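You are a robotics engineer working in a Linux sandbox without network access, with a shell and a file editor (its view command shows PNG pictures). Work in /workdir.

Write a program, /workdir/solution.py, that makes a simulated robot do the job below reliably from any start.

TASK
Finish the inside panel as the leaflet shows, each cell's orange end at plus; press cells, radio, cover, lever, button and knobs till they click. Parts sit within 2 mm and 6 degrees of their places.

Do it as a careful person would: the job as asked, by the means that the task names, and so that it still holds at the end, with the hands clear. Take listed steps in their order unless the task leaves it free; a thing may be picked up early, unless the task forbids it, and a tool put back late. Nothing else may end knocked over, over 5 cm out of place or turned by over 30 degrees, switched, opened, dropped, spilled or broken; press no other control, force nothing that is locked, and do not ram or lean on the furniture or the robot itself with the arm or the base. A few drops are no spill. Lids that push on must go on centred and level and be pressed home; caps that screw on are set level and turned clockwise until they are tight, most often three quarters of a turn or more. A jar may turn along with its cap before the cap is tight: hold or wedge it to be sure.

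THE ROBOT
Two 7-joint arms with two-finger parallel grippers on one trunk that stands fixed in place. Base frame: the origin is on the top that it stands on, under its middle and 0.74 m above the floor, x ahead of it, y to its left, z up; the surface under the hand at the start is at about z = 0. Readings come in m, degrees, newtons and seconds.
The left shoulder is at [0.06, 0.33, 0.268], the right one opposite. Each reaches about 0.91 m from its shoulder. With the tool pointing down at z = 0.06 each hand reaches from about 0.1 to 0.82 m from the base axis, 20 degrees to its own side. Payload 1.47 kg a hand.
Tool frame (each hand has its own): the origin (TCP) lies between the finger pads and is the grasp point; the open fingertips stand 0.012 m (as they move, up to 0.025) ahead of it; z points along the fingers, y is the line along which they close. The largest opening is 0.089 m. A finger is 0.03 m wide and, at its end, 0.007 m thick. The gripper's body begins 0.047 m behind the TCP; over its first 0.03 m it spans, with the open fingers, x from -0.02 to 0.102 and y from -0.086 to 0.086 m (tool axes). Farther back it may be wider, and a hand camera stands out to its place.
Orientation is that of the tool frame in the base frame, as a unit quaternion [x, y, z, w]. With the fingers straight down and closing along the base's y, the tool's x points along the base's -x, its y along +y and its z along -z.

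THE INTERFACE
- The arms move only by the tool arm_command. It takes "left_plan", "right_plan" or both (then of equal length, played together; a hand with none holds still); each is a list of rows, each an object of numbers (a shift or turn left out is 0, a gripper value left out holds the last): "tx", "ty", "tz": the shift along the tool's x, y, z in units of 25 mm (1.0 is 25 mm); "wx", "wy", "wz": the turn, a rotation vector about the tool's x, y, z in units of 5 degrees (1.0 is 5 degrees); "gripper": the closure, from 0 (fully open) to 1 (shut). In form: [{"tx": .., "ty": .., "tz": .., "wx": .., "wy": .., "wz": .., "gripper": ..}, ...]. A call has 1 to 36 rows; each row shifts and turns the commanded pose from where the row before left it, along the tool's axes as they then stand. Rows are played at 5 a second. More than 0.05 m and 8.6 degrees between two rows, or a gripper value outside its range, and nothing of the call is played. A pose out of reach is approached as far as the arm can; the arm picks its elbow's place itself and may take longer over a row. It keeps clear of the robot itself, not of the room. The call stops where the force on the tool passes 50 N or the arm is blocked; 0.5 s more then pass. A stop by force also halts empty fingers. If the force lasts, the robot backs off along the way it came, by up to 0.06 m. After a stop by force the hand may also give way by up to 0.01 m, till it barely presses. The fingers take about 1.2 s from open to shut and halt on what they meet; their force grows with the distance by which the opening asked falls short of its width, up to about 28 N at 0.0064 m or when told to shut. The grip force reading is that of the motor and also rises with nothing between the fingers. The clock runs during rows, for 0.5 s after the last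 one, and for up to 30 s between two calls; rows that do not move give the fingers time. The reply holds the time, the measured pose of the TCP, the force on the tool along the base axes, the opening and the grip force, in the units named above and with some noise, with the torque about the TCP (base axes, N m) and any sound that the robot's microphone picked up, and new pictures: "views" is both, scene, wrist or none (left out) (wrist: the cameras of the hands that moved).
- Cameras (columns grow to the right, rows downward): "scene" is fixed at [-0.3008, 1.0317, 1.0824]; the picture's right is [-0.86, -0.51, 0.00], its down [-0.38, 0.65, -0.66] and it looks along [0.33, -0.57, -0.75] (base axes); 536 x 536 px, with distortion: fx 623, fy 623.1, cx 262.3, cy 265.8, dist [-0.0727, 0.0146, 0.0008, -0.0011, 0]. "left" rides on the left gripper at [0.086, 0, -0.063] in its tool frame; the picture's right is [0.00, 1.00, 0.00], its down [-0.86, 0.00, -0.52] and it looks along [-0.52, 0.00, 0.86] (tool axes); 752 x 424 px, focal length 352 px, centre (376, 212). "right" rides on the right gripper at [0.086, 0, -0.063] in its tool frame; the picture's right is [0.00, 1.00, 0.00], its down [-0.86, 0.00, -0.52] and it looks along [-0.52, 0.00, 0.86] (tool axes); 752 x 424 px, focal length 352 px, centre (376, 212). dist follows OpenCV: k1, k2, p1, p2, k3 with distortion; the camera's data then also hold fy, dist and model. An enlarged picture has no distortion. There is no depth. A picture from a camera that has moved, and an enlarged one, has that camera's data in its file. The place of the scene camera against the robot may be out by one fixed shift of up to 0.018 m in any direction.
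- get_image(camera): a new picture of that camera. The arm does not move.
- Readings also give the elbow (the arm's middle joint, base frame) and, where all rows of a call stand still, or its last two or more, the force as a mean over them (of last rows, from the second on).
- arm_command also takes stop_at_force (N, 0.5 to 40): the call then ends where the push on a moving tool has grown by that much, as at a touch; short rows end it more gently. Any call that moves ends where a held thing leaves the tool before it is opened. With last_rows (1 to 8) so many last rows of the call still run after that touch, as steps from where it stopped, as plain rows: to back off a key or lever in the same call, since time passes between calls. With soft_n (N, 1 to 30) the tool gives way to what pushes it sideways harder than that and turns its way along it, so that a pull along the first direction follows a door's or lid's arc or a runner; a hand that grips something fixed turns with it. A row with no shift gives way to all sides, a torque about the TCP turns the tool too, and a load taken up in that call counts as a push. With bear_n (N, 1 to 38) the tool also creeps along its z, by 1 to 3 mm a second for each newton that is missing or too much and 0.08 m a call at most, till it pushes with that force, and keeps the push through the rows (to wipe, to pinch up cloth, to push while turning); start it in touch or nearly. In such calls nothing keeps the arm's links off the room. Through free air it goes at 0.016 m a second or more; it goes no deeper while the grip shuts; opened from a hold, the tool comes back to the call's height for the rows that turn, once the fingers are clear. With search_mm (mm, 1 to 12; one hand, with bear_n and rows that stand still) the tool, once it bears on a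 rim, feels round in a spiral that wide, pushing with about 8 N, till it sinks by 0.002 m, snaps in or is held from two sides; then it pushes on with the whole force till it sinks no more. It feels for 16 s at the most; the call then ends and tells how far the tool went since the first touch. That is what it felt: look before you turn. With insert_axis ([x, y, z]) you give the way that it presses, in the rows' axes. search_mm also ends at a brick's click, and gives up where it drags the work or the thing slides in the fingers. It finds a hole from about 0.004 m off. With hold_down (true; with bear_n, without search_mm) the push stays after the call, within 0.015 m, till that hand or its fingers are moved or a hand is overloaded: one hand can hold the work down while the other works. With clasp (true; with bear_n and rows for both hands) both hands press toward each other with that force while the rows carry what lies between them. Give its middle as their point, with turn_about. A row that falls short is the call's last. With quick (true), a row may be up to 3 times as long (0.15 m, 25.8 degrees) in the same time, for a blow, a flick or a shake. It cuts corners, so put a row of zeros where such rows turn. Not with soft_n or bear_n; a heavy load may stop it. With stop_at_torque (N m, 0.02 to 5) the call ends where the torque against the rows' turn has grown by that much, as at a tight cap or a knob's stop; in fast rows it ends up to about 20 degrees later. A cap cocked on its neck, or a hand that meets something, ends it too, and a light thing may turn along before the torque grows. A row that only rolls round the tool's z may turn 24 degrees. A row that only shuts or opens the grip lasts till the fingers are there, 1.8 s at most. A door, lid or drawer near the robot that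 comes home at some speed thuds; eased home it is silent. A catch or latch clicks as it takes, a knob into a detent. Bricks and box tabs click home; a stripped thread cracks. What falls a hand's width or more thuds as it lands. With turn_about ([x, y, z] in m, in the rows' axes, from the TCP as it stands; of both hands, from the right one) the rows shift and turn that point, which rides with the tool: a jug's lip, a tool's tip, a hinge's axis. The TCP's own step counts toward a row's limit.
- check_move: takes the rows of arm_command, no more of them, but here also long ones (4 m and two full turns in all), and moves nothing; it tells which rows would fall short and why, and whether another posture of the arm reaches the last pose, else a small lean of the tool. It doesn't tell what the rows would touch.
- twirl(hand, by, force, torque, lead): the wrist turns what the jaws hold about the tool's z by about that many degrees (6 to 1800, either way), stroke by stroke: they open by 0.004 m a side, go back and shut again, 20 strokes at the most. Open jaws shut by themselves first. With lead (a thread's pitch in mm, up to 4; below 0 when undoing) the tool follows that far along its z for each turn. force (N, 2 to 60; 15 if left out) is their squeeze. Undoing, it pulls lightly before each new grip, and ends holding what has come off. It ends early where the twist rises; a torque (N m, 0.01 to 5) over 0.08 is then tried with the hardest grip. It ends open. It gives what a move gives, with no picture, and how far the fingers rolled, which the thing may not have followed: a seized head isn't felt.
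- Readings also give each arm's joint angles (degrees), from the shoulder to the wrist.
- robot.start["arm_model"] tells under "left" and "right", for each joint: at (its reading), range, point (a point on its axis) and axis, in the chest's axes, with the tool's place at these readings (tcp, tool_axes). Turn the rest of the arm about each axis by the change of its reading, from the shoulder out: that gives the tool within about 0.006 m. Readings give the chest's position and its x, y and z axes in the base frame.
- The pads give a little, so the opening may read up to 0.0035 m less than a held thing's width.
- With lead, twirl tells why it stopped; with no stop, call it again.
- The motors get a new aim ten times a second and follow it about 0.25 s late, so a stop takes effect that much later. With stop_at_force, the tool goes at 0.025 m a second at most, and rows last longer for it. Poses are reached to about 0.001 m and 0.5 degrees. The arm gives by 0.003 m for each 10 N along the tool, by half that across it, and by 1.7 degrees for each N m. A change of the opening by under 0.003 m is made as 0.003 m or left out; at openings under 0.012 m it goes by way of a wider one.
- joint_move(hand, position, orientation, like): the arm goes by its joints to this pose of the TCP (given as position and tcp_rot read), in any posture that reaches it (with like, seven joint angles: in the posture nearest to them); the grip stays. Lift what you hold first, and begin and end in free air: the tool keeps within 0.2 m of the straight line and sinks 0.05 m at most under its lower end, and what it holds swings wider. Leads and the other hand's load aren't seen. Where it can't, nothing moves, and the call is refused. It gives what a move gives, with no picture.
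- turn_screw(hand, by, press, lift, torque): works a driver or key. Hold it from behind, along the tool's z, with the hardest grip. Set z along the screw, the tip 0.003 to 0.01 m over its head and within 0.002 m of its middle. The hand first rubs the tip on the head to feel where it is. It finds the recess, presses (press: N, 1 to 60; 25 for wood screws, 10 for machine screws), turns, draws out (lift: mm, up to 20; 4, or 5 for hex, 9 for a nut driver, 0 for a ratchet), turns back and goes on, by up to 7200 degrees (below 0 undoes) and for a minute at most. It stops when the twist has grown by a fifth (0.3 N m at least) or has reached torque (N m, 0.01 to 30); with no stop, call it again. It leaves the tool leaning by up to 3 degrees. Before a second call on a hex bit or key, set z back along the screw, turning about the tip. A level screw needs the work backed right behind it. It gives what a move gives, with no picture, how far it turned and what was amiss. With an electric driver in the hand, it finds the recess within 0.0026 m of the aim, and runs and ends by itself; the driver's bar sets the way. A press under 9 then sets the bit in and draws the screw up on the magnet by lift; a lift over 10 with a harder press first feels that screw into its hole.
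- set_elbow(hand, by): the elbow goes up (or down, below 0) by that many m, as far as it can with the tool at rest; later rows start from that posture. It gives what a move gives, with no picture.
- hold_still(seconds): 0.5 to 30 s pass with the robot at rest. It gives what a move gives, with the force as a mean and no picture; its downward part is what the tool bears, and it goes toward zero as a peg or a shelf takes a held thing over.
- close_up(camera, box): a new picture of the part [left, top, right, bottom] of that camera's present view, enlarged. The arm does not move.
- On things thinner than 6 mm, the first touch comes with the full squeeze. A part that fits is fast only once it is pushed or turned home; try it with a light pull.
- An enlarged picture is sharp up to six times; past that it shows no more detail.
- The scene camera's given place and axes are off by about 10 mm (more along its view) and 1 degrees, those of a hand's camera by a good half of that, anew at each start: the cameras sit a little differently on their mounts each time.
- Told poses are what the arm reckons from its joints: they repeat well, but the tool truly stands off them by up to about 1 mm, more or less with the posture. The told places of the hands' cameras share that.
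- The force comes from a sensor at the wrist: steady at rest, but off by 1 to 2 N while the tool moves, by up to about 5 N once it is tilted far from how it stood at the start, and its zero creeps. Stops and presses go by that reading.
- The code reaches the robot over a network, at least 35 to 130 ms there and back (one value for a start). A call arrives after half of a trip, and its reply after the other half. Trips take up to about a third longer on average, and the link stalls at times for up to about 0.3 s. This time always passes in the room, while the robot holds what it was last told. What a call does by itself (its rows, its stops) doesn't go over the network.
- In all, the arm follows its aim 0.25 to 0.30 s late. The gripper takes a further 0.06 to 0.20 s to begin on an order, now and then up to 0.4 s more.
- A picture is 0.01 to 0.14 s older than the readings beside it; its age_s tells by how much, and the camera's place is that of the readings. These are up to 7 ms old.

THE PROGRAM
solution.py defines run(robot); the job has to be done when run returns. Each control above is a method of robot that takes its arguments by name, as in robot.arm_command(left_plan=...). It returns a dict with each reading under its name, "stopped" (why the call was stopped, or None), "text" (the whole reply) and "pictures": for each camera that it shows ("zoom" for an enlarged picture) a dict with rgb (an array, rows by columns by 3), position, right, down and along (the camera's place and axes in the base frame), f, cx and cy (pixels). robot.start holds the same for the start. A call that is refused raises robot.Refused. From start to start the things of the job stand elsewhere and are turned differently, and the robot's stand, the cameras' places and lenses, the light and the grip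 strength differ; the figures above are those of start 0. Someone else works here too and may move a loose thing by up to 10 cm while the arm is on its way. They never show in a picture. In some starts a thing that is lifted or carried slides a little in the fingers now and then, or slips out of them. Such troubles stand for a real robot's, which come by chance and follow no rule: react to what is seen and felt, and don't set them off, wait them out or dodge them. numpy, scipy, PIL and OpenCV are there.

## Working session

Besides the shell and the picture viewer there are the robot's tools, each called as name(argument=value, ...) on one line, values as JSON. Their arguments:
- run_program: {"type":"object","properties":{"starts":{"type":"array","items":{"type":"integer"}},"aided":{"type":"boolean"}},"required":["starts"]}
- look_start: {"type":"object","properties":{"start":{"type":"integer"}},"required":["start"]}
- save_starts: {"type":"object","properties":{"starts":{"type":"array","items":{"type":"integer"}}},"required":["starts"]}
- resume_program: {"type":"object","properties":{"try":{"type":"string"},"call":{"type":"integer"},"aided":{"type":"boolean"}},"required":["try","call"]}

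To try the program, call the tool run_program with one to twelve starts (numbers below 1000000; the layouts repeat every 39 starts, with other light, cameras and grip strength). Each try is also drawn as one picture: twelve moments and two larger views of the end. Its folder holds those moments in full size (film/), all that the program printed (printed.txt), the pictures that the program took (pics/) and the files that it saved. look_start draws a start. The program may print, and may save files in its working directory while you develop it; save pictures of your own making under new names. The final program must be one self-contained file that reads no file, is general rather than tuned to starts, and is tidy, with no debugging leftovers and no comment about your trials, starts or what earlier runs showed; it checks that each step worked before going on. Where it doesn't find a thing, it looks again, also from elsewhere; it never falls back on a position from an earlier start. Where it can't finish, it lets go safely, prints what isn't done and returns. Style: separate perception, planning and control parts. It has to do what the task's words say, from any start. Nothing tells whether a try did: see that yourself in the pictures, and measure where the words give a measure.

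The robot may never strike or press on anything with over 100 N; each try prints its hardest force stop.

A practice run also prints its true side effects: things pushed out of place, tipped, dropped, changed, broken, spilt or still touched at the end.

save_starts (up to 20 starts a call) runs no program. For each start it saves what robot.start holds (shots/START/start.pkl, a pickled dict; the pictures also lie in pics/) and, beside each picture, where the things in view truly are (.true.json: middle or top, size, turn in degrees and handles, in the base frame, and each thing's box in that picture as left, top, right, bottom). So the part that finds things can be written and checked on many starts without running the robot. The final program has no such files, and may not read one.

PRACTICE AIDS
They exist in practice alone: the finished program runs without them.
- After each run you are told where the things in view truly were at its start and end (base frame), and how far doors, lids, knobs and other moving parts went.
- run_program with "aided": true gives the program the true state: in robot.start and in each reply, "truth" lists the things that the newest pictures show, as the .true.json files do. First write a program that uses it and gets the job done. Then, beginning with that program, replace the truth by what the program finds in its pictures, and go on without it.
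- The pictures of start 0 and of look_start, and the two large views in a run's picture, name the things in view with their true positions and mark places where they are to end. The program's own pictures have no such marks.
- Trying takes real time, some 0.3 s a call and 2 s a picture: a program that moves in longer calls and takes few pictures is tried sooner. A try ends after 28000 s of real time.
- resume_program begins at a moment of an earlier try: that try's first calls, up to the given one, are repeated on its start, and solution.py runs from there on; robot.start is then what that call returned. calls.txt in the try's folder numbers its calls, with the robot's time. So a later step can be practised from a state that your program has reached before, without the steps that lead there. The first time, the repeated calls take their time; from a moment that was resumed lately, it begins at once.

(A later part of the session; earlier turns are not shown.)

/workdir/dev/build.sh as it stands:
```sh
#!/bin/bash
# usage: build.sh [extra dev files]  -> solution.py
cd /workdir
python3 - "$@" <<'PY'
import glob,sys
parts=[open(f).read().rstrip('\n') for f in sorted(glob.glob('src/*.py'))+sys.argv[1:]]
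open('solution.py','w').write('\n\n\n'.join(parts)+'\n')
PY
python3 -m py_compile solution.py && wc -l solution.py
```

```bash
cd /workdir; cat src/c1_fit.py src/c2_chart.py
```

```text
# ======================================================================================
# Perception: pictures and the fitting of shapes to them
# ======================================================================================

class View:
    """A hand camera's picture with the pose of the tool and of the camera (x to the right, y down, z along)."""

    def __init__(self, picture, tcp, mount):
        axes = Rotation.from_matrix(np.array([picture[k] for k in ('right', 'down', 'along')]).T).as_matrix()
        self.tool = pose(tcp, axes @ CAMERA[:3, :3].T)
        self.pose = self.tool @ mount
        self.focal = float(picture['f'])
        self.centre = np.array([picture['cx'], picture['cy']]) - 0.5
        self.rgb = np.asarray(picture['rgb'])
        self.size = np.array(self.rgb.shape[1::-1])
        self.blockers = []      # (shape, pose) of what is known to stand in the picture
        self.foreign = None     # for each pixel, how unlike the bare ground it is
        self.taken = None       # for each pixel, whether it shows something on which no part can lie

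    def tone(self):
        return 255 * (self.rgb.astype(np.float32) / 255) ** 0.7

    def colour(self):
        """For each pixel, in logarithms: how much bluer than red it is, how poor in green, and how bright."""
        levels = np.log(cv2.GaussianBlur(self.rgb.astype(np.float32), (0, 0), 1.5) + 8)
        return levels @ np.array([[-1, 1, 1 / 3], [0, -2, 1 / 3], [1, 1, 1 / 3]], np.float32)

    def placed(self, T):
        """The same picture as if the camera had this pose, with nothing in the way."""
        view = copy.copy(self)
        view.pose, view.blockers = T, []
        return view

    def window(self, point, pitch, half):
        """A square piece of the view round a point, with one pixel for each pitch mm there."""
        scale = self.depth(point) / self.focal / pitch
        view, offset = copy.copy(self), half - scale * self.project(point)
        view.focal, view.centre, view.size = scale * self.focal, scale * self.centre + offset, np.full(2, 2 * half + 1)
        for layer in ('tone', 'foreign', 'taken'):
            smooth = cv2.GaussianBlur(getattr(self, layer), (0, 0), 0.4 / scale)
            setattr(view, layer, cv2.warpAffine(smooth, np.c_[scale * np.eye(2), offset], view.size,
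                                                borderMode=cv2.BORDER_REPLICATE))
        return view

    @property
    def eye(self):
        return self.pose[:3, 3]

    def depth(self, points):
        return (points - self.eye) @ self.pose[:3, 2]

    def project(self, points):
        local = (points - self.eye) @ self.pose[:3, :3]
        return local[..., :2] / np.maximum(local[..., 2:], 1.0) * self.focal + self.centre

    def rays(self, pixels):
        flat = (np.asarray(pixels, float) - self.centre) / self.focal
        return np.concatenate([flat, np.ones_like(flat[..., :1])], axis=-1) @ self.pose[:3, :3].T

    def on_level(self, pixels, z):
        rays = self.rays(pixels)
        return self.eye + rays * ((z - self.eye[2]) / np.minimum(rays[..., 2:], -1e-3))

    def holds(self, pixels, margin=0.0):
        return ((pixels >= margin) & (pixels <= self.size - 1 - margin)).all(axis=-1)

    def blocked(self, points, skin=-0.5):
        """Whether one of the shapes known to be in the picture hides each point."""
        hidden = np.zeros(len(points), bool)
        for shape, T in self.blockers:
            back = inverse(T)
            hidden |= shape.hides(carry(back, points), carry(back, self.eye), skin)
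        return hidden

    def cover(self, placed, margin=0.0, shrink=1):
        """The pixels that the (shape, pose) pairs cover, with a margin in mm, in a picture so many times smaller."""
        mask = np.zeros(self.size[::-1] // shrink, np.uint8)
        for shape, T in placed:
            for solid in shape.solids:
                corners = carry(inverse(self.pose) @ T, solid.corners)
                front, back = corners[corners[:, 2] > 30], corners[corners[:, 2] <= 30, None]
                cuts = front + (back - front) * (front[:, 2:] - 30) / (front[:, 2:] - back[..., 2:])
                corners = np.r_[front, cuts.reshape(-1, 3)]
                if margin:
                    corners = (corners[:, None] + at_height(circle(2 * margin, 8), 0)).reshape(-1, 3)
                if len(corners):
                    pixels = (corners[:, :2] / corners[:, 2:] * self.focal + self.centre + 0.5) / shrink - 0.5
                    cv2.fillConvexPoly(mask, cv2.convexHull((pixels * 4).round().astype(np.int32)), 1, shift=2)
        return mask > 0

    @staticmethod
    def sample(image, pixels):
        grid = pixels.reshape(len(pixels), -1, 2).astype(np.float32)
        values = cv2.remap(image, grid[..., 0], grid[..., 1], cv2.INTER_LINEAR, borderMode=cv2.BORDER_REPLICATE)
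        return values.reshape(*pixels.shape[:-1], *image.shape[2:])

    def edges_near(self, pixels, normals, reach, keep=5):
        """Offsets (pixels along the normals) and weights of the strongest edges near each pixel."""
        offsets = np.arange(-int(reach) - 4, int(reach) + 4.1, 0.5)
        along = normals[:, ::-1] * [1, -1]
        lines = pixels[:, None] + offsets[:, None] * normals[:, None]
        profile = sum(self.sample(self.tone, lines + k * along[:, None]) for k in (-2, -1, 0, 1, 2)) / 5
        slope = 2 * norm(ndimage.gaussian_filter1d(profile, 1.4, axis=1, order=1))
        before, here, after = slope[:, 5:-7], slope[:, 6:-6], slope[:, 7:-5]
        broad = ndimage.minimum_filter1d(slope, 13, axis=1)[:, 6:-6]
        strength = np.where((here > before) & (here >= after), np.maximum(here - broad - 1.0, 0), 0)
        place = offsets[6:-6] + 0.25 * (before - after) / np.minimum(before - 2 * here + after, -1e-6)
        best = np.argsort(-strength, axis=1)[:, :keep]
        strength = np.take_along_axis(strength, best, axis=1)
        return np.take_along_axis(place, best, axis=1), strength / (strength + 3.0)


@dataclass
class Fit:
    pose: np.ndarray
    support: float              # share of the edges in sight that the pictures confirm
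    outline: float              # the same for the outline alone
    length: float               # of the edges in sight, as they appear


def edge_evidence(view, shape, T, frame, reach, most):
    """For the edge points in sight: how they move with the frame, and the picture's edges near them (mm)."""
    index, rim = shape.seen_from(carry(inverse(T), view.eye))
    points = carry(T, shape.points[index])
    usable = np.flatnonzero(view.holds(view.project(points), 4) & (view.depth(points) > 20))
    usable = usable[~view.blocked(points[usable])]
    stride = shape.spacing * max(1, len(usable) / most)
    usable = usable[np.linspace(0, len(usable) - 1, min(most, len(usable))).astype(int)]
    index, rim, points = index[usable], rim[usable], points[usable]
    pixels = view.project(points)
    along = view.project(points + shape.tangents[index] @ T[:3, :3].T * 0.1) - pixels
    scale = view.focal / view.depth(points)
    usable = norm(along) > 0.02 * scale
    if usable.sum() < 6:
        return None
    rim, points, pixels, scale = rim[usable], points[usable], pixels[usable], scale[usable]
    normals, lengths = unit(along[usable])[:, ::-1] * [1, -1], stride * norm(along[usable]) / scale / 0.1
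    motions = [np.broadcast_to(axis, points.shape) for axis in frame[:3, :3].T]
    motions += [np.radians(np.cross(axis, points - frame[:3, 3])) for axis in frame[:3, :3].T]
    rates = np.array([((view.project(points + 0.01 * m) - pixels) * normals).sum(axis=1) for m in motions]).T
    offsets, weights = view.edges_near(pixels, normals, np.clip(reach * np.median(scale), 3, 70))
    return rates * 100 / scale[:, None], offsets / scale[:, None], weights, 1 / scale, rim, lengths


def fit_shape(sights, start, spread, frame=None, reach=3.0, most=400):
    """Moves a shape until its edges lie on those of the pictures.

    sights lists (view, shape) or (view, shape, offset), the offset leading from the fitted pose to the
    shape's pose in that view. spread tells how far the start may be off along and about the frame's axes.
    """
    spread = np.maximum(np.asarray(spread, float), 1e-4)
    local = np.eye(4) if frame is None else inverse(start) @ frame
    random = np.random.default_rng(0)
    T, total = start, np.zeros(6)
    while True:
        found = [edge_evidence(view, shape, (offset[0] if offset else np.eye(4)) @ T,
                               (offset[0] if offset else np.eye(4)) @ T @ local, 1.5 * reach, most)
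                 for view, shape, *offset in sights]
        found = [item for item in found if item]
        if not found:
            return Fit(start, 0.0, 0.0, 0.0)
        rates, offsets, weights, pixel, rim, lengths = (np.concatenate(column) for column in zip(*found))
        fine = np.hypot(0.08, 0.45 * pixel)
        steps = np.zeros((1, 6))
        if reach > 0.5:
            steps = random.normal(size=(400, 6)) * spread
            motion = np.sqrt(((steps @ rates.T) ** 2).mean(axis=1))
            steps *= np.minimum(1, random.uniform(0.1, 0.8, 400) * reach / np.maximum(motion, 1e-6))[:, None]
            steps[0] = 0
        for width, count in zip(np.geomspace(max(reach / 4, 0.1), max(reach / 12, 0.05), 7), (24, 16, 12, 8, 6, 4, 1)):
            sigma = np.maximum(width, fine)
            error = offsets - (steps @ rates.T)[..., None]
            near = weights * np.exp(-0.5 * (error / sigma[:, None]) ** 2)
            merit = near.max(axis=2).sum(axis=1) - 1.5 * (((total + steps) / spread) ** 2).sum(axis=1)
            best = np.argsort(-merit)[:count]
            steps, error, near = steps[best], error[best], near[best]
            share = near.max(axis=2) / sigma ** 2
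            pull = (near ** 3 * error).sum(axis=2) / np.maximum((near ** 3).sum(axis=2), 1e-30)
            information = (rates.T * share[:, None]) @ rates / 3
            gradient = (share * pull) @ rates / 3 - (total + steps) / spread ** 2
            steps = steps + np.linalg.solve(information + np.diag(spread ** -2), gradient[..., None])[..., 0]
        T = T @ local @ twist(steps[0]) @ inverse(local)
        total += steps[0]
        if reach <= 0.35:
            agree = (weights * np.exp(-0.5 * (error[0] / np.hypot(0.15, 1.5 * fine)[:, None]) ** 2)).max(axis=1)
            return Fit(T, agree.mean(), agree[rim].mean() if rim.any() else 0.0, lengths.sum())
        reach = max(reach / 2.2, 0.35)
# ======================================================================================
# Perception: a chart of the table, the furniture on it and the patches that may be parts
# ======================================================================================

MAT_SPREAD, BOARD_SPREAD = np.array([0.13, 0.07, 0.5]), np.array([0.2, 0.16, 0.7])


def find_mount(views, gaps):
    """The camera's true pose on its hand, from pictures of the fingers at several gaps."""
    sights = [(view.placed(CAMERA), finger_shape(round(gap, 1), True)) for view, gap in zip(views, gaps)]
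    fit = max((fit_shape(sights, CAMERA @ shift(0, y, z) @ inverse(CAMERA), (7, 7, 10, 0.7, 0.7, 0.7), CAMERA, 9, 150)
               for y in (-6, 6) for z in (-15, 0, 15)), key=lambda fit: fit.support)
    fit = fit_shape(sights, fit.pose, (2, 2, 2, 0.6, 0.6, 0.6), fit.pose @ CAMERA, 1.5)
    return inverse(fit.pose) @ CAMERA, fit.support


def unlike(view, ground, spread):
    """How far each pixel's colour is from that of the ground around it; under 1 it counts as ground."""
    if ground.sum() < 200:
        return np.full(ground.shape, 9.0)
    colour, ground = view.colour[::4, ::4], ground[::4, ::4]
    usual = background = np.median(colour[ground], axis=0)
    for tolerance in (2.2, 1.0):
        weight = (ground & (norm((colour - background) / spread) < tolerance))[..., None]
        sums = cv2.GaussianBlur(np.dstack([colour * weight, weight]).astype(np.float32), (0, 0), 8 * view.focal / FOCAL)
        background = (sums[..., :3] + 0.002 * usual) / (sums[..., 3:] + 0.002)
    return norm((view.colour - cv2.resize(background, view.size)) / spread)


def foreign(view, furniture):
    """For each pixel: 0 where it looks like the mat or a board, 1 where it doesn't, NaN where neither is to be seen."""
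    placed = [(thing.shape, thing.pose) for thing in furniture]
    boards = view.cover([item for item in placed if item[0] in BOARDS], 3)
    free = ~view.cover([item for item in placed if item[0] not in BOARDS] + view.blockers, 3)
    blue = view.colour[..., 0] > 0.35
    away = unlike(view, free & blue & ~boards, MAT_SPREAD)
    away = np.where(boards, np.minimum(away, unlike(view, free & boards & ~blue, BOARD_SPREAD)), away)
    return np.where(free, np.clip(away - 0.6, 0, 1), np.nan).astype(np.float32)


class Chart:
    """The table from above as some views show it, leaving out what the given things explain."""
    PITCH, CORNER, SIZE = 2.0, np.array([-200, -960]), (510, 960)

    def __init__(self, views, things, level=8.0):
        places = np.stack(np.indices(self.SIZE), axis=-1) * self.PITCH + self.CORNER
        places = np.dstack([places, np.full(self.SIZE, level)])
        self.seen, self.strange = np.zeros(self.SIZE), np.zeros(self.SIZE)
        self.hues = {hue: np.zeros(self.SIZE) for hue in HUES}
        for view in views:
            pixels = view.project(places)
            strange = view.sample(foreign(view, things), pixels)
            weight = (np.isfinite(strange) & view.holds(pixels, 2)) * unit(view.eye - places)[..., 2] ** 4
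            strange = np.nan_to_num(strange) * weight
            self.seen += weight
            self.strange += strange
            for hue, total in self.hues.items():
                total += HUES[hue](view.sample(view.colour, pixels)) * strange
        self.share = self.strange / np.maximum(self.seen, 1e-6)
        self.bare = (self.seen > 0) & (self.share < 0.3)

    def place(self, cells):
        return np.asarray(cells) * self.PITCH + self.CORNER

    def inside(self, outline):
        cells = ((outline - self.CORNER) / self.PITCH).round().astype(np.int32)
        return cv2.fillConvexPoly(np.zeros(self.SIZE, np.uint8), cv2.convexHull(cells[:, ::-1].copy()), 1) > 0

    def table(self):
        """The outline of the mat."""
        regions, _ = ndimage.label(ndimage.binary_opening(self.bare, iterations=4))
        areas = np.bincount(regions.ravel())[1:]
        places = self.place(np.argwhere(np.isin(regions, 1 + np.flatnonzero(areas > 0.1 * areas.max()))))
        return places[ConvexHull(places).vertices]

    def patches(self, table, keen=False):
        """What may be parts; when keen, fainter and smaller spots count too."""
        strange = (self.share > (0.3 if keen else 0.55)) & ndimage.binary_erosion(self.inside(table), iterations=3)
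        strange = ndimage.binary_opening(ndimage.binary_closing(strange), np.ones((2, 2) if keen else (3, 3)))
        regions, count = ndimage.label(strange)
        found = []
        for region in (regions == k for k in range(1, count + 1)):
            if region.sum() * self.PITCH ** 2 > (60 if keen else 110):
                place, size, angle = cv2.minAreaRect(self.place(np.argwhere(region)).astype(np.float32))
                hues = {hue: total[region].sum() / self.strange[region].sum() for hue, total in self.hues.items()}
                found.append(Patch(shift(*place) @ turn(Z, angle), size, hues))
        return found


def best_rectangle(evidence, size, rim=12):
    """Where on the chart a rectangle with evidence inside and none around it lies best."""
    small = cv2.resize(evidence.astype(np.float32), None, fx=0.5, fy=0.5, interpolation=cv2.INTER_AREA)
    pitch, best = 2 * Chart.PITCH, (-np.inf, None)
    half = int(norm(np.add(size, 2 * rim)) / 2 / pitch) + 1
    grid = np.stack(np.mgrid[-half:half + 1, -half:half + 1], axis=-1) * pitch
    for angle in range(-90, 90, 3):
        beyond = (np.abs(grid @ turn(Z, angle)[:2, :2]) - np.divide(size, 2)).max(axis=-1)
        inner, ring = beyond < 0, (beyond >= 0) & (beyond < rim)
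        border = inner & (beyond > -rim)
        scores = cv2.filter2D(small, -1, inner / inner.sum() + 0.5 * (border / border.sum() - ring / ring.sum()),
                              borderType=cv2.BORDER_CONSTANT)
        cell = np.unravel_index(scores.argmax(), scores.shape)
        if scores[cell] > best[0]:
            best = scores[cell], shift(*(np.multiply(cell, pitch) + Chart.PITCH / 2 + Chart.CORNER)) @ turn(Z, angle)
    return best


def find_furniture(views, known):
    """The table's outline, and those of the easel, the fixture and the two boards that are newly found."""
    chart = Chart(views, known, level=5)
    table = chart.table()
    evidence = np.where(chart.inside(table), np.where(chart.seen > 0, 2 * chart.share - 1, 0), -0.2)
    things = []
    for shape, height in ((EASEL, 0), (FIXTURE, HOUSING_TOP), (PARTS_BOARD, 0), (CELL_BOARD, 0)):
        if any(thing.shape is shape for thing in known):
            continue
        score, T = best_rectangle(evidence, (shape.high - shape.low)[:2])
        fits = []
        for angle in (0, 180):
            start = T @ turn(Z, angle) @ shift(*-shape.middle[:2], height)
            if shape is not EASEL or start[0, 0] > 0:
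                sights = [(view, HOUSING if shape is FIXTURE else shape) for view in views]
                fits.append(fit_shape(sights, start, (6, 6, 0, 0, 0, 2), reach=10))
        fit = max(fits, key=lambda fit: fit.support)
        if score > 0.8:
            things += [Thing(shape, fit.pose)] + [Thing(HOUSING, fit.pose)] * (shape is FIXTURE)
            evidence[chart.inside(carry(fit.pose, shape.corners)[:, :2])] = -1
    return table, things
```

```bash
cd /workdir; cat src/c3_parts.py; cat dev/dbg.py; cat dev/lg.sh
```

```text
# ======================================================================================
# Perception: which part lies at a place, and how
# ======================================================================================

def turned_down(direction):
    return pose(rotation=Rotation.align_vectors([-Z], [direction])[0].as_matrix())


def poses_on_level(kind, downs):
    """The part with each direction that makes a difference pointing down, its middle over the origin."""
    distinct = []
    for down in downs:
        if all((carry(kind.turns, down) @ other).max() < 0.96 for other in distinct):
            distinct.append(down)
    return [shift(*-carry(T, kind.shape.middle)[:2], -carry(T, kind.shape.corners)[:, 2].min()) @ T
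            for T in map(turned_down, distinct)]


@functools.cache
def resting_poses(kind):
    """The ways in which a part can lie on a level surface."""
    corners = kind.shape.corners - kind.filling.mean(axis=0)
    faces = ConvexHull(corners).equations
    tipped = unit(at_height(circle(0.1, 12), -1))
    return poses_on_level(kind, [down for *down, offset in faces[np.argsort(-faces[:, 3])]
                                 if (corners @ (tipped @ turned_down(down)[:3, :3]).T).max(axis=0).min() > 0.02 - offset])


@functools.cache
def leaning_poses(kind, count=110):
    """The ways in which it can lie against something, evenly spread."""
    heights, angles = np.linspace(-0.99, 0.99, count), np.arange(count) * np.pi * (3 - np.sqrt(5))
    return poses_on_level(kind, np.c_[np.sqrt(1 - heights[:, None] ** 2) * np.c_[np.cos(angles), np.sin(angles)], heights])


def ring_round(mask, width):
    return (cv2.dilate(mask.astype(np.uint8), np.ones((2 * width + 1,) * 2)) > 0) & ~mask


def evidence_picture(view):
    """Three layers: two for the way in which an edge runs at each pixel, one for whether it is foreign."""
    down, right = np.gradient(cv2.GaussianBlur(view.tone, (0, 0), 0.9), axis=(0, 1))
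    doubled = np.dstack([(down ** 2 - right ** 2).sum(axis=2), -2 * (down * right).sum(axis=2)])
    slope = np.sqrt(norm(doubled))
    plain = slope / (slope + 5) * (1 - view.taken)
    layers = np.dstack([unit(doubled) * plain[..., None], np.nan_to_num(view.foreign, nan=0.5)])
    return cv2.GaussianBlur(layers.astype(np.float32), (0, 0), 1.8)


def template(view, shape, T):
    """What the evidence picture should show of a shape at this pose."""
    index, rim = shape.seen_from(carry(inverse(T), view.eye))
    points = carry(T, shape.points[index])
    pixels = view.project(points)
    x, y = ((view.project(points + shape.tangents[index] @ T[:3, :3].T * 0.1) - pixels) * (1 + rim[:, None])).T
    lengths = np.hypot(x, y) + 1e-9
    layers = np.zeros((*view.size[::-1], 3), np.float32)
    columns, rows = np.clip(pixels.round().astype(int), 0, view.size - 1).T
    np.add.at(layers[..., :2], (rows, columns), np.c_[x * x - y * y, 2 * x * y] / lengths[:, None] / lengths.sum())
    inside = view.cover([(shape, T)])
    ring = ring_round(inside, 4)
    layers[..., 2] = 0.5 * (inside / inside.sum() - ring / ring.sum())
    return layers


def guesses(view, kind, rests, place, reach):
    """Rough poses for a part that lies in one of the given ways within reach of a place, the likeliest first."""
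    pitch = kind.shape.radius / 40
    slack = int(reach / pitch)
    near = view.window(place + 10 * Z, pitch, 54)
    picture = evidence_picture(view.window(place + 10 * Z, pitch, 54 + slack))
    found = []
    for rest in rests:
        middle = near.on_level(near.size // 2, place[2] + carry(rest, kind.shape.middle)[2])
        period = 360 // kind.order if abs(rest[2, :3] @ kind.axis) > 0.99 else 360
        trials = []
        for yaw in range(0, period, 10):
            T = shift(*middle[:2], place[2]) @ turn(Z, yaw) @ rest
            _, score, _, corner = cv2.minMaxLoc(cv2.matchTemplate(picture, template(near, kind.shape, T), cv2.TM_CCORR))
            trials.append((score, yaw, shift(*near.on_level(near.size // 2 + corner - slack, middle[2]) - middle) @ T))
        for handicap in (0, 0.05, 0.1):
            if trials:
                score, yaw, T = max(trials, key=lambda trial: trial[0])
                found.append((score - handicap, T))
                trials = [trial for trial in trials if 25 < (trial[1] - yaw) % period < period - 25]
    return [T for _, T in sorted(found, key=lambda guess: -guess[0])]


def badge_evidence(view, kind, T):
    """Up to 1 each for seeing the part's badge where the pose has it and for missing it at the other end."""
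    total = 0.0
    for sign, end in ((1, T), (-1, T @ kind.badge.flip)):
        points = carry(end, kind.badge.points)
        seen = view.holds(view.project(points)) & ~view.blocked(points, 0.5)
        seen &= ~kind.shape.hides(carry(inverse(T), points), carry(inverse(T), view.eye), -0.02)
        pixels = view.project(points[seen])
        if seen.mean() > 0.2 and np.linalg.eigvalsh(np.cov(pixels.T))[0] > 2:
            colour = view.sample(view.colour, pixels)
            shown = 5 * (HUES[kind.badge.hue](colour).mean() if kind.badge.hue else norm(colour[:, ::2].std(axis=0)))
            total += sign * np.clip(2 * shown - 1, -1, 1)
    return total


def standing_out(view, kind, T):
    """Up to 0.25 where the pose covers what is foreign; less for each hue that the part shouldn't or should have."""
    inside = view.cover([(kind.shape, T)])
    ring = ring_round(inside, int(3 * view.focal / view.depth(T[:3, 3])) + 1)
    within, around = (np.r_[np.nan_to_num(view.foreign[mask & (view.taken == 0)], nan=unknown), [0.5] * 50].mean()
                      for mask, unknown in ((inside, 0.75), (ring, 0.25)))
    colour = view.colour[inside & (view.taken == 0)]
    shares = {hue: test(colour).sum() / max(len(colour), 1) for hue, test in HUES.items()}
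    wrong = sum(share < 0.08 if hue == kind.hue else hue != 'blue' and share > 0.15 for hue, share in shares.items())
    return 0.25 * (within - around) - 0.3 * wrong


@dataclass
class Match:
    kind: Kind
    pose: np.ndarray
    quality: float              # above GOOD_MATCH for a part that is really there
    weight: float               # grows with how much of the picture the part explains
    leaning: bool = False


GOOD_MATCH = 0.6
STRAY_REACH = 40.0


def match(view, kind, start, spread, reach):
    fit = fit_shape([(view, kind.shape)], start, spread, shift(*carry(start, kind.shape.middle)), reach, most=250)
    if not fit.length:
        return Match(kind, start, 0.0, 0.0)
    points = carry(fit.pose, kind.shape.points[kind.shape.seen_from(carry(inverse(fit.pose), view.eye))[0]])
    in_sight = (view.holds(view.project(points)) & ~view.blocked(points)).mean()
    quality = ((fit.support + fit.outline) / 2 + standing_out(view, kind, fit.pose)) * min(1, in_sight / 0.4)
    return Match(kind, kind.upright(fit.pose), quality, np.sqrt(fit.length) * (quality - 0.35))


def heaviest(matches, count):
    return sorted(matches, key=lambda found: -found.weight)[:count]


def laid_down(view, found, world):
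    """The match with the part resting on the level under it, in the way that is nearest to how it seemed."""
    kind, middle = found.kind, carry(found.pose, found.kind.shape.middle)
    downs = -np.concatenate([rest @ kind.turns for rest in resting_poses(kind)])[:, 2, :3] @ found.pose[:3, :3].T
    down = downs[downs[:, 2].argmin()]
    if kind.order > 4 and 5 < tilt_of(found.pose[:3, :3] @ kind.axis) < 175:
        across = unit(np.cross(found.pose[:3, :3] @ kind.axis, Z))
        down = unit(down - across * (down @ across))
    T = shift(*middle) @ turned_down(down) @ shift(*-middle) @ found.pose
    corners = carry(T, kind.shape.corners)
    low = corners[:, 2].min()
    level = np.median(world.level_at(corners[corners[:, 2] < low + 1, :2]))
    start = shift(*view.on_level(view.project(middle), middle[2] + level - low) - middle) @ T
    return match(view, kind, start, (1, 1, 0.2, 0.3, 0.3, 2), 1.5)


def settled(view, found, world):
    """A rough match made exact: the part rests on the level under it, unless it plainly leans on something."""
    kind, lying = found.kind, laid_down(view, found, world)
    leaning = match(view, kind, lying.pose, (2, 2, 2, 6, 6, 4), kind.shape.radius / 6)
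    leaning = match(view, kind, leaning.pose, (1, 1, 1, 3, 3, 2), 2)
    lying, = heaviest([lying, laid_down(view, leaning, world)], 1)
    uneven = np.ptp(world.ground_under(carry(lying.pose, kind.shape.points[::7]))) > 1.5
    tilted = tilt_of((leaning.pose @ inverse(lying.pose))[:3, 2]) > (2 if uneven else 4)
    return replace(leaning, leaning=True) if tilted and leaning.quality > lying.quality + (0.04 if uneven else 0.12) else lying


def recognise(view, patch, kinds, world):
    """The best match in one view for one of the kinds resting at a patch, or None."""
    place = np.r_[patch.pose[:2, 3], world.level_at(patch.pose[None, :2, 3])]
    rough = [match(view, kind, T, (2, 2, 0.3, 0.3, 0.3, 5), kind.shape.radius / 8) for kind in kinds
             for T in guesses(view, kind, resting_poses(kind), place, 10 + abs(kind.shape.radius - norm(patch.size) / 2))[:7]]
    exact = [settled(view, found, world) for found in heaviest(rough, 3)]
    return max((found for found in exact if found.quality > GOOD_MATCH), key=lambda found: found.weight, default=None)


def pinned_down(found, view, across):
    """A match from one view, its distance and its tilt set right by a view from another side."""
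    kind, middle = found.kind, carry(found.pose, found.kind.shape.middle)
    ray, sights = unit(middle - view.eye), [(view, kind.shape), (across, kind.shape)]
    frames = [shift(*middle + way * ray) @ inverse(turned_down(ray)) for way in (0, -10, 10, -20, 20, -30, 30)]
    fit = max((fit_shape(sights, shift(*frame[:3, 3] - middle) @ found.pose, (1, 1, 5, 4, 4, 2), frame, 6, most=120)
               for frame in frames), key=lambda fit: fit.support)
    fit = fit_shape(sights, fit.pose, (2, 2, 2, 5, 5, 5), shift(*carry(fit.pose, kind.shape.middle)), 2.5, most=250)
    both = [match(each, kind, fit.pose, (0.5, 0.5, 0.5, 0, 0, 0), 1) for each in (view, across)]
    return Match(kind, kind.upright(fit.pose), np.mean([m.quality for m in both]), sum(m.weight for m in both), True)


def seat_under(kind, T, world):
    """The free seat that a part lies squarely in or just above, if any."""
    for seat in (seat @ spin for seat in world.free_seats(kind) for spin in kind.turns):
        distance, angle = apart(world.housing.pose @ seat, T)
        if norm((T - world.housing.pose @ seat)[:2, 3]) < 2 and angle < 9 and distance < kind.lead:
            return seat
    return None


def possible(found, world):
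    """Whether a part can be there: it neither hangs in the air nor lies inside something, other than its socket."""
    kind, points = found.kind, carry(found.pose, np.r_[found.kind.shape.points[::7], found.kind.shape.corners])
    over = points[:, 2] - world.ground_under(points)
    ends = [found.pose] + ([found.pose @ kind.badge.flip] if kind.badge else [])
    return over.min() < 4 and over.max(axis=0).min() > -4 or any(
        norm((T - world.housing.pose @ seat)[:2, 3]) < 6 and abs(T[2, 2]) > 0.85 and T[2, 3] > HOUSING_TOP + seat[2, 3] - 3
        for T in ends for seat in world.free_seats(kind))


def search(views, patch, kind, world):
    """The match on which two views agree for a part that lies anyhow near a patch, in a seat perhaps; or None."""
    place, reach = patch.pose[:2, 3], STRAY_REACH if patch.stray else 10 + abs(kind.shape.radius - norm(patch.size) / 2)
    levels = world.level_at(place + np.r_[circle(reach, 8), circle(2 * reach, 16)])
    levels = (levels.min(), levels.max()) if np.ptp(levels) > 15 else (np.median(levels),)
    seats = [shift(z=height) @ world.housing.pose @ seat @ spin for seat in world.free_seats(kind)
             for height in np.linspace(0, kind.lead, 3) for spin in kind.turns[:1 if kind.order > 4 else 2]]
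    seats = [T for T in seats if norm(T[:2, 3] - place) < reach + kind.shape.radius]
    best, ways = Match(kind, np.eye(4), 0.0, 0.0), [(resting_poses(kind), 8), (leaning_poses(kind), 20)]
    for (rests, count), (view, across) in itertools.product(ways[:len(patch.looks) - 1], (views[::-1], views)):
        starts = [T for level in levels for T in guesses(view, kind, rests, np.r_[place, level], reach)[:count]]
        rough = [match(view, kind, T, (2, 2, 2, 7, 7, 6), kind.shape.radius / 5) for T in starts + seats]
        exact = [pinned_down(found, view, across) for found in heaviest(rough, 4)]
        best, = heaviest([found for found in exact if possible(found, world)] + [best], 1)
        if best.quality > GOOD_MATCH + 0.1:
            break
    if best.quality < GOOD_MATCH - 0.05:
        return None
    lying = laid_down(views[-1], best, world)
    near = norm(carry(lying.pose, kind.shape.corners) - carry(best.pose, kind.shape.corners)).max() < 4
    return lying if near and lying.quality > best.quality - 0.08 else best


def right_way_round(views, found):
    """The match, turned end for end if the badge says so; None if the views don't tell."""
    if not found.kind.badge:
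        return found
    evidence = sum(badge_evidence(view, found.kind, found.pose) for view in views)
    if abs(evidence) < 0.4:
        return None
    turned = found.pose @ (found.kind.badge.flip if evidence < 0 else np.eye(4))
    return replace(found, pose=match(views[-1], found.kind, turned, (0.5, 0.5, 0.2, 0.3, 0.3, 1), 1).pose)


def confirm(view, thing):
    """The pose of a loose part as a new view shows it, or None if it is no longer there."""
    spread = (2, 2, 1, 2, 2, 2) if thing.leaning else (3, 3, 0.2, 0.3, 0.3, 3)
    found = match(view, thing.kind, thing.pose, spread, 6)
    turned = thing.kind.badge and badge_evidence(view, thing.kind, found.pose) < -0.4
    return found.pose if found.quality > GOOD_MATCH - (0.15 if thing.leaning else 0.08) and not turned else None


def find_in_hand(view, tool, load, slack=1.0):
    """The pose in the tool of a held part, which may have slid or swivelled between the pads."""
    pads = tool @ shift(z=tip_reach(load.width) - 4)
    sights, start = [(view, load.kind.shape)], tool @ load.in_tool
    held = fit_shape(sights, start, np.array([0.6, 0.3, 0.6, 0.5, 3, 2]) * slack, pads, 2.5 * slack)
    slid = fit_shape(sights, start, (4, 0.3 * slack, 4, 0.5 * slack, 12, 2), pads, 12)
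    slid = fit_shape(sights, slid.pose, (1, 0.3, 1, 0.5, 3, 2), pads, 2.5)
    return inverse(tool) @ (slid if slid.support > held.support + 0.1 else held).pose


def find_socket(views, housing, seat, base=None):
    """Where a seat lies, from ever closer views of the housing and of the part that forms its socket, if any."""
    for view, doubt in zip(views, (2.0, 0.7)):
        fit = fit_shape([(view, HOUSING)], housing, np.array([1, 1, 0, 0, 0, 0.2]) * doubt,
                        housing @ shift(y=seat[1, 3]), 2 * doubt)
        housing = fit.pose if fit.support > 0.25 else housing
    if base is None:
        return housing, housing @ seat
    view = copy.copy(views[-1])
    view.blockers = [(shape, T) for shape, T in view.blockers if shape is not base.kind.shape]
    start = housing @ base.seat
    fit = fit_shape([(view, base.shape)], start, (0.5, 0.5, 0.1, 0.1, 0.1, 0.7), housing @ seat, 1.5)
    return housing, (fit.pose if fit.support > 0.4 else start) @ inverse(base.seat) @ seat
# ---- debugging hooks (dev only) ----
import pickle,time,builtins,traceback,os
np.set_printoptions(precision=1,suppress=True,linewidth=200,legacy='1.25')
_LOG=open('log.txt','w');_S={'n':0,'job':None,'calls':0}
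def log(*a):
    j=_S['job'];builtins.print(f"[{_S['calls']} {j.rig.readings.get('clock') if j else 0}]",*a,file=_LOG,flush=True)
def print(*a,**k):
    log('PRINT',*a)
    if str(a[0]).startswith('Trying'): _S['again']=_S.get('again',0)+1
    else: builtins.print(f"[{_S['calls']}, {_S.get('again',0)} retries]",*a,flush=True)
_SH={k.name:k.shape for k in STEPS}|dict(HOUSING=HOUSING,FIXTURE=FIXTURE,EASEL=EASEL,PARTS_BOARD=PARTS_BOARD,CELL_BOARD=CELL_BOARD,MAST=MAST,ARM_FOOT=ARM_FOOT,POCKET_WALLS=POCKET_WALLS,AHEAD=AHEAD)
_KD={k.name:k for k in STEPS}
def _nm(s): return next((k for k,v in _SH.items() if v is s),None)
def _draw(view,shape,T,im=None,col=(0,255,0)):
    if im is None: im=(255*(view.rgb/255.)**.6).astype(np.uint8)[:,:,::-1].copy()
    i,rim=shape.seen_from(carry(inverse(T),view.eye));P=carry(T,shape.points[i]);P=P[~view.blocked(P)]
    for u in view.project(P).round().astype(int):
        if 0<=u[0]<im.shape[1] and 0<=u[1]<im.shape[0]: im[u[1],u[0]]=col
    return im
def _save(tag,view,items,extra=None):
    im=None
    for (shape,T),c in zip(items,((0,255,0),(0,0,255),(255,0,255))): im=_draw(view,shape,T,im,c)
    if im is None: im=(255*(view.rgb/255.)**.6).astype(np.uint8)[:,:,::-1].copy()
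    name=f"v{_S['calls']:04d}_{tag}".replace(' ','_');cv2.imwrite(name+'.jpg',im,[1,92])
    bl=[(_nm(s) or ('finger',float(s.high[1])),T) for s,T in view.blockers]
    pickle.dump(dict(rgb=cv2.imencode('.png',view.rgb)[1],tool=view.tool,pose=view.pose,focal=view.focal,centre=view.centre,blockers=bl,foreign=None if view.foreign is None else cv2.imencode('.png',np.nan_to_num(view.foreign*200,nan=255).astype(np.uint8))[1],taken=None if view.taken is None else cv2.imencode('.png',view.taken.astype(np.uint8))[1],items=[(_nm(s),T) for s,T in items],state=_state(),extra=extra),open(name+'.pkl','wb'))
def _state():
    j=_S['job'];W=j.world
    return dict(things=[('patch',t.pose,t.size,t.hues,t.looks,t.shape.high-t.shape.low,t.suspect and t.suspect.name,t.stray) if isinstance(t,Patch) else (_nm(t.shape),t.pose,t.seat,t.leaning) for t in W.things],table=W.table,
        loads={h:l and (l.kind.name,l.in_tool,l.width,l.sound) for h,l in W.loads.items()},mounts=j.rig.mounts,ms=j.scout.mount_support,postures=dict(W.postures),gaps=dict(W.gaps),surveys=j.scout.surveys,refused=j.planner.refused)
def _restore(W,s):
    W.things=[]
    for t in s['things']:
        if t[0]=='patch': p=Patch(t[1],t[5][:2],t[3]);p.looks=t[4];p.suspect,p.stray=(_KD.get(t[6]),t[7]) if len(t)>7 else (None,False);W.things.append(p)
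        else: W.things.append(Thing(_SH[t[0]],t[1],_KD.get(t[0]),t[2],t[3]))
    W.table=s['table'];W.loads={h:l and Load(_KD[l[0]],*l[1:]) for h,l in s['loads'].items()}
def _wrap(owner,name,after=None,before=None):
    f=getattr(owner,name) if owner else globals()[name]
    def g(*a,**k):
        if before: before(*a,**k)
        t=time.process_time();r=f(*a,**k)
        if after: after(r,time.process_time()-t,*a,**k)
        return r
    setattr(owner,name,g) if owner else globals().__setitem__(name,g)
_note=Rig.note
def _n(s,reply):
    _note(s,reply)
    if _S['job']: _S['calls']+=1
Rig.note=_n
_call=Rig.call
def _c(s,control,**a):
    try: r=_call(s,control,**a)
    except Setback as e: log('  !!',control,e);raise
    if control in('get_image','close_up'): return r
    h=a.get('hand') or ('left' if 'left_plan' in a else 'right');rows=a.get(h+'_plan',[])
    what=control if control!='arm_command' else (f"grip {rows[0]['gripper']:.2f}" if 'gripper' in rows[0] else f"rows{len(rows)} "+' '.join(f'{k}={v}' for k,v in a.items() if not k.endswith('plan') and k!='insert_axis'))
    log('   ',h[0],what,'p',s.tool(h)[:3,3],'gap',round(s.world.gaps[h],1),'F',s.force(h),(r['stopped'] or '')[:(90 if 'stop_at_force' not in a else 18)],r.get('heard') or '',(r['stopped'] or '')[90:300] if 'search_mm' in a or 'stop_at_force' not in a else '')
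    return r
Rig.call=_c
def _st(st): return None if st is None else f"{st.hand} cost {st.cost:.1f} tilt {tilt_of(-st.tool[:3,2]):.0f} w {st.grip.width:.1f} open {st.opened:.0f} short {st.short} grip {untwist(st.grip.tool)}"
for _name in('plan_take','plan_put','plan_set_down','plan_press','plan_look'):
    _wrap(Planner,_name,lambda r,t,*a,_name=_name,**k:log(' ',_name,f'{t:.0f}s',_st(r)))
_wrap(Planner,'plan_exchange',lambda r,t,*a:log('  plan_exchange',f'{t:.0f}s',r and (_st(r[0]),_st(r[1]),r[0].part[:3,3])))
_wrap(None,'find_mount',lambda r,t,*a:log('  mount',untwist(inverse(CAMERA)@r[0]),round(r[1],2)))
_wrap(Scout,'survey',lambda r,t,s,*a,**k:(log('SURVEY',f'{t:.0f}s',[(_nm(x.shape),x.pose[:2,3].round().tolist()) for x in s.world.furniture[3:]],[(p.pose[:2,3].round().tolist(),p.size.round().tolist()) for p in s.world.patches])))
def _rec(r,t,view,patch,kinds,furn):
    log('  recognise',f'{t:.0f}s',patch.pose[:2,3],patch.size,[k.name for k in kinds],'->',r and (r.kind.name,round(r.quality,2),r.leaning,carry(r.pose,r.kind.shape.middle),round(float(tilt_of(r.pose[:3,2]))),r.kind.badge and round(float(badge_evidence(view,r.kind,r.pose)),1)))
    _save('rec_'+(r.kind.name if r else 'none'),view,[(r.kind.shape,r.pose)] if r else [],dict(patch=(patch.pose,patch.size,patch.hues),kinds=[k.name for k in kinds]))
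_wrap(None,'recognise',_rec)
def _sea(r,t,views,patch,kind,world):
    log('  search',f'{t:.0f}s',patch.pose[:3,3],patch.size,kind.name,'->',r and (round(r.quality,2),carry(r.pose,r.kind.shape.middle),round(float(tilt_of(r.pose[:3,2]))),kind.badge and [round(float(badge_evidence(v,kind,r.pose)),1) for v in views]))
    for k,v in enumerate(views): _save(f'sea{k}_'+kind.name,v,[(kind.shape,r.pose)] if r else [],dict(patch=(patch.pose,patch.size,patch.hues,patch.stray,len(patch.looks)),kind=kind.name))
_wrap(None,'search',_sea)
_wrap(Scout,'look_round',lambda r,t,s,h,p:log('  look round',p in s.world.things,[(q.pose[:2,3].round().tolist(),q.size.round().tolist()) for q in s.world.patches if q.stray]))
def _conf(r,t,view,thing):
    m=match(view,thing.kind,thing.pose if r is None else r,(.1,)*6,.3)
    log('  confirm',thing.kind.name,None if r is None else untwist(inverse(shift(*thing.middle))@r@inverse(thing.pose)@shift(*thing.middle)),round(m.quality,2),r is not None and carry(r,thing.shape.middle));_save('pre_'+thing.kind.name,view,[(thing.shape,thing.pose if r is None else r)],dict(pose=thing.pose,leaning=thing.leaning))
_wrap(None,'confirm',_conf)
def _inh(r,t,view,tool,load,slack=1):
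    f=fit_shape([(view,load.kind.shape)],tool@r,(.05,)*6,reach=.3);c=shift(z=20)
    log('  in hand',load.kind.name,untwist(inverse(c)@r@inverse(load.in_tool)@c),'sup',round(f.support,2),round(f.outline,2));_save('in_'+load.kind.name,view,[(load.kind.shape,tool@r)],dict(tool=tool,in_tool=load.in_tool,width=load.width,slack=slack))
_wrap(None,'find_in_hand',_inh)
def _sock(r,t,views,housing,seat,base=None):
    f=[round(fit_shape([(v,HOUSING)],r[0],(.02,)*6,reach=.3).support,2) for v in views]
    log('  socket housing moved',untwist(inverse(housing@seat)@r[0]@seat),'sup',f,'base',untwist(inverse(r[0]@seat)@r[1]),'at',r[1][:3,3])
    for k,v in enumerate(views): _save(f'sock{k}',v,[(HOUSING,r[0])],dict(housing=housing,seat=seat))
_wrap(None,'find_socket',_sock)
_wrap(Fitter,'lower',lambda r,t,*a:log('  lowered to',round(r,2)))
_wrap(Fitter,'press',lambda r,t,s,thing,c:log('  pressed; clicks',s.rig.clicks-c))
def _adv(s,kind):
    log('ADVANCE',kind.name);pickle.dump(_state(),open(f"s{_S['calls']:04d}.pkl",'wb'))
_wrap(Job,'advance',before=_adv)
_init=Job.__init__
def _i(s,robot):
    if RESUME and 'arm_model' not in robot.start: robot.start.update({k:v for k,v in pickle.load(open('/workdir/shots/0/start.pkl','rb')).items() if k not in robot.start})
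    _init(s,robot);_S['job']=s
Job.__init__=_i
RESUME=None
if os.path.exists('/workdir/dev/resume.txt'):
    RESUME=open('/workdir/dev/resume.txt').read().strip() or None
if RESUME:
    def _gb(s):
        st=pickle.load(open(RESUME,'rb'));_restore(s.world,st);s.rig.mounts=st['mounts'];s.scout.mount_support=st['ms'];s.scout.surveys=st['surveys'];_S['calls']=int(RESUME[-8:-4])
    Job.get_bearings=_gb
_run=run
def run(robot):
    t=time.time()
    try: _run(robot)
    except BaseException: log(traceback.format_exc());raise
    finally: print('end clock',_S['job'].rig.readings.get('clock'),'cpu',round(time.process_time()),'wall',round(time.time()-t))
#!/bin/bash
# usage: lg.sh rundir [from call] [to call] [all]  -> condensed log
awk -v a=${2:-0} -v b=${3:-99999} -v all=${4:-0} '{n=substr($1,2)+0; if(n>=a&&n<=b){ if(all|| $0 !~ /\]     [lr] / || $0 ~ /stopped|snap|thud/) print substr($0,1,210)}}' /workdir/runs/$1/log.txt | uniq | awk '!(seen[$0]++>1)'
```

```bash
cd /workdir; cat /tmp/p0.txt /tmp/p1.txt | sort -n | tail -12; cat dev/t_plan.py; ls dev/resume.txt; dev/build.sh dev/dbg.py; python3 -c "import ast;ast.parse(open('solution.py').read())"
```

```text
20 | radi L c18 t30 w28 [ 174 -119]
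21
22 | radi R c16 t0 w28 [294 -51] | carr R c21 t30 w58 [ 324 -261] | cell R c18 t0 w14 [ 199 -519]
23 | cell R c19 t20 w14 [ 213 -396]
24 | butt R c19 t15 w21 [158 253] | thum L c37 t45 w8 [169 318]
25 | carr R c16 t15 w58 [ 216 -360] | thum L c17 t39 w8 [334 498]
26 | cell R c16 t20 w14 [ 197 -347] | butt R c19 t15 w21 [166 264]
27
28 | cell R c16 t20 w14 [ 173 -294] | cell R c19 t20 w14 [ 203 -385]
29
30 | leve NONE [ 48 217] | priv R c18 t15 w8 [ 184 -123]
31 | radi R c18 t0 w28 [ 360 -207] | carr R c21 t0 w58 [ 335 -430] | cell R c23 t20 w14 [ 128 -437] | cell R c21 t15 w14 [ 117 -484] | cell R c18 t10 w14 [ 106 -531]
exec(open('/workdir/dev/lib.py').read());exec(open('/workdir/dev/truth.py').read())
only=os.environ.get('ONLY','').split(',')
for n in map(int,sys.argv[1:]):
    st=loadp(f'shots/{n}/start.pkl');W=World(st);W.things+=truth_things(saved_truth(n))
    for h in OTHER: W.postures[h]=np.array(st[h+'_joint angles']);W.gaps[h]=88
    P=Planner(W);line=f'{n}'
    for k in STEPS:
        for seat in k.seats:
            S=W.housing.pose@seat
            if not W.loose(k): W.things.append(Thing(k.shape,S,k,seat));continue
            th=W.loose(k)[0];t=time.time()
            if only==[''] or k.name in only:
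                b=P.plan_take(th,S)
                if not b or b.cost>float(os.environ.get('OVER',0))+2*grips_of(k)[0].cost: line+=f' | {k.name[:4]} '+(f'{b.hand[0].upper()} c{b.cost:.0f} t{tilt_of(-b.tool[:3,2]):.0f} w{b.grip.width:.0f}' if b else f'NONE')+f' {th.middle[:2].round().astype(int)}'
            th.pose=S;th.seat=seat
    print(line,flush=True)
2534 solution.pyls: cannot access 'dev/resume.txt': No such file or directory
```

run_program(starts=[78,79,80,83])

```text
start 78: the program ran to its end; ended at 1420 s after 543 calls; force stops 0; side effects: none; picture: runs/026_start78/film.png
truly, at the start (base frame, m): cell carrier middle [0.352, 0.03, 0.011], turned -75.0 degrees; return spring cassette middle [0.327, 0.156, 0.009], turned 177.0 degrees; lever spindle middle [0.091, 0.589, 0.025], turned -96.0 degrees; radio module middle [0.373, 0.336, 0.005], turned 11.0 degrees; alkaline cell middle [0.097, -0.002, 0.012], turned -83.0 degrees; alkaline cell middle [0.103, -0.049, 0.012], turned 97.0 degrees; alkaline cell middle [0.109, -0.097, 0.012], turned 97.0 degrees; alkaline cell middle [0.114, -0.145, 0.012], turned -83.0 degrees; cell cover middle [0.474, -0.198, 0.009], turned 94.0 degrees; paddle lever middle [0.371, 0.57, 0.01], turned 160.0 degrees; lever button middle [0.025, 0.247, 0.007], turned 122.0 degrees; thumb turn knob middle [0.341, 0.437, 0.013], turned -135.0 degrees; privacy turn knob middle [0.299, 0.25, 0.013], turned 165.0 degrees; inside panel leaflet middle [0.547, 0.148, 0.133], turned -95.0 degrees; foam block middle [0.82, -0.11, 0.13]; inside panel housing middle [0.22, 0.2, 0.022], turned -90.0 degrees
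truly, at the end (base frame, m): return spring cassette middle [0.22, 0.213, 0.034], turned -90.0 degrees; radio module middle [0.22, 0.161, 0.033], turned -90.0 degrees; cell cover middle [0.22, 0.091, 0.044], turned 90.0 degrees; paddle lever middle [0.22, 0.187, 0.059], turned -89.0 degrees; lever button middle [0.025, 0.247, 0.007], turned 122.0 degrees; thumb turn knob middle [0.341, 0.437, 0.013], turned -135.0 degrees; privacy turn knob middle [0.299, 0.25, 0.013], turned 165.0 degrees
[541, 6 retries] Stopped, as no way was found to take the button. Not fitted: button, privacy knob, thumb knob.
[543, 6 retries] end clock 1420.3 cpu 738 wall 2330

start 79: the program ran to its end; ended at 1039 s after 497 calls; force stops 0; side effects: none; picture: runs/026_start79/film.png
truly, at the start (base frame, m): cell carrier middle [0.383, -0.159, 0.011], turned 137.0 degrees; return spring cassette middle [0.167, -0.061, 0.009], turned 82.0 degrees; lever spindle middle [0.237, 0.341, 0.025], turned -90.0 degrees; radio module middle [0.421, 0.004, 0.005], turned 179.0 degrees; alkaline cell middle [0.264, -0.289, 0.012], turned -95.0 degrees; alkaline cell middle [0.26, -0.337, 0.012], turned 85.0 degrees; alkaline cell middle [0.256, -0.384, 0.012], turned 85.0 degrees; alkaline cell middle [0.252, -0.432, 0.012], turned -95.0 degrees; cell cover middle [0.144, -0.45, 0.009], turned 69.0 degrees; paddle lever middle [0.324, 0.455, 0.01], turned 148.0 degrees; lever button middle [0.419, 0.22, 0.007], turned 74.0 degrees; thumb turn knob middle [0.363, -0.009, 0.013], turned 84.0 degrees; privacy turn knob middle [0.34, 0.099, 0.013], turned 17.0 degrees; inside panel leaflet middle [0.558, -0.02, 0.133], turned -87.0 degrees; lever parts board middle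 [0.272, 0.266, 0.013], turned -90.0 degrees; inside panel housing middle [0.27, -0.05, 0.022], turned -90.0 degrees
truly, at the end (base frame, m): return spring cassette middle [0.27, -0.038, 0.034], turned -90.0 degrees; radio module middle [0.27, -0.09, 0.033], turned -90.0 degrees; cell cover middle [0.27, -0.16, 0.044], turned 90.0 degrees; paddle lever middle [0.27, -0.064, 0.059], turned -90.0 degrees; lever button middle [0.27, -0.038, 0.075], turned 76.0 degrees; thumb turn knob middle [0.27, 0.018, 0.039], turned 90.0 degrees; privacy turn knob middle [0.27, 0.066, 0.039], turned 90.0 degrees
[490, 5 retries] All parts are fitted.
[492, 5 retries] end clock 1039.3 cpu 291 wall 1681

start 80: the program ran to its end; ended at 986 s after 466 calls; force stops 1, the hardest at 53 N; side effects: none; picture: runs/026_start80/film.png
truly, at the start (base frame, m): cell carrier middle [0.383, 0.226, 0.011], turned -137.0 degrees; return spring cassette middle [0.426, 0.526, 0.009], turned 61.0 degrees; radio module middle [0.437, 0.074, 0.005], turned 44.0 degrees; alkaline cell middle [0.291, -0.02, 0.012], turned -103.0 degrees; alkaline cell middle [0.28, -0.066, 0.012], turned 77.0 degrees; alkaline cell middle [0.269, -0.113, 0.012], turned 77.0 degrees; alkaline cell middle [0.258, -0.16, 0.012], turned -103.0 degrees; cell cover middle [0.141, -0.02, 0.009], turned -89.0 degrees; paddle lever middle [0.386, 0.386, 0.01], turned -73.0 degrees; lever button middle [0.292, 0.766, 0.007], turned 123.0 degrees; thumb turn knob middle [0.173, 0.219, 0.013], turned -153.0 degrees; cell board middle [0.274, -0.091, 0.005], turned -103.0 degrees; inside panel leaflet middle [0.599, 0.272, 0.133], turned -86.0 degrees; inside panel housing middle [0.27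, 0.25, 0.022], turned -90.0 degrees; lever parts board middle [0.188, 0.565, 0.013], turned -67.0 degrees
truly, at the end (base frame, m): return spring cassette middle [0.271, 0.262, 0.034], turned -90.0 degrees; radio module middle [0.27, 0.21, 0.033], turned -90.0 degrees; cell cover middle [0.27, 0.14, 0.044], turned -90.0 degrees; paddle lever middle [0.27, 0.236, 0.059], turned -90.0 degrees; lever button middle [0.27, 0.262, 0.075], turned 166.0 degrees; thumb turn knob middle [0.27, 0.318, 0.039], turned -90.0 degrees; privacy turn knob middle [0.27, 0.366, 0.039], turned 90.0 degrees
[447, 4 retries] All parts are fitted.
[451, 4 retries] end clock 986.0 cpu 261 wall 1581

start 83: the program ran to its end; ended at 901 s after 419 calls; force stops 2, the hardest at 54 N; side effects: none; picture: runs/026_start83/film.png
truly, at the start (base frame, m): cell carrier middle [0.35, -0.202, 0.011], turned -68.0 degrees; return spring cassette middle [0.434, 0.036, 0.009], turned 43.0 degrees; lever spindle middle [0.26, 0.566, 0.025], turned -85.0 degrees; radio module middle [0.188, 0.045, 0.005], turned -142.0 degrees; alkaline cell middle [0.185, -0.083, 0.012], turned -101.0 degrees; alkaline cell middle [0.175, -0.13, 0.012], turned 79.0 degrees; alkaline cell middle [0.166, -0.177, 0.012], turned 79.0 degrees; alkaline cell middle [0.156, -0.224, 0.012], turned -101.0 degrees; cell cover middle [0.314, -0.323, 0.009], turned 160.0 degrees; paddle lever middle [0.355, 0.32, 0.012], turned -129.0 degrees; lever button middle [0.185, 0.411, 0.007], turned -165.0 degrees; thumb turn knob middle [0.445, 0.19, 0.013], turned 65.0 degrees; privacy turn knob middle [0.172, 0.194, 0.013], turned -30.0 degrees; inside panel housing middle [0.27, 0.15,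 0.022], turned -90.0 degrees; inside panel leaflet middle [0.601, 0.157, 0.133], turned -91.0 degrees; cell board middle [0.171, -0.155, 0.005], turned -101.0 degrees
truly, at the end (base frame, m): return spring cassette middle [0.27, 0.163, 0.034], turned -90.0 degrees; radio module middle [0.27, 0.11, 0.033], turned -90.0 degrees; cell cover middle [0.27, 0.04, 0.044], turned -90.0 degrees; paddle lever middle [0.27, 0.136, 0.059], turned -90.0 degrees; lever button middle [0.27, 0.162, 0.075], turned 150.0 degrees; thumb turn knob middle [0.27, 0.218, 0.039], turned -90.0 degrees; privacy turn knob middle [0.27, 0.266, 0.039], turned -90.0 degrees
[415, 2 retries] All parts are fitted.
[417, 2 retries] end clock 900.7 cpu 277 wall 1500
```

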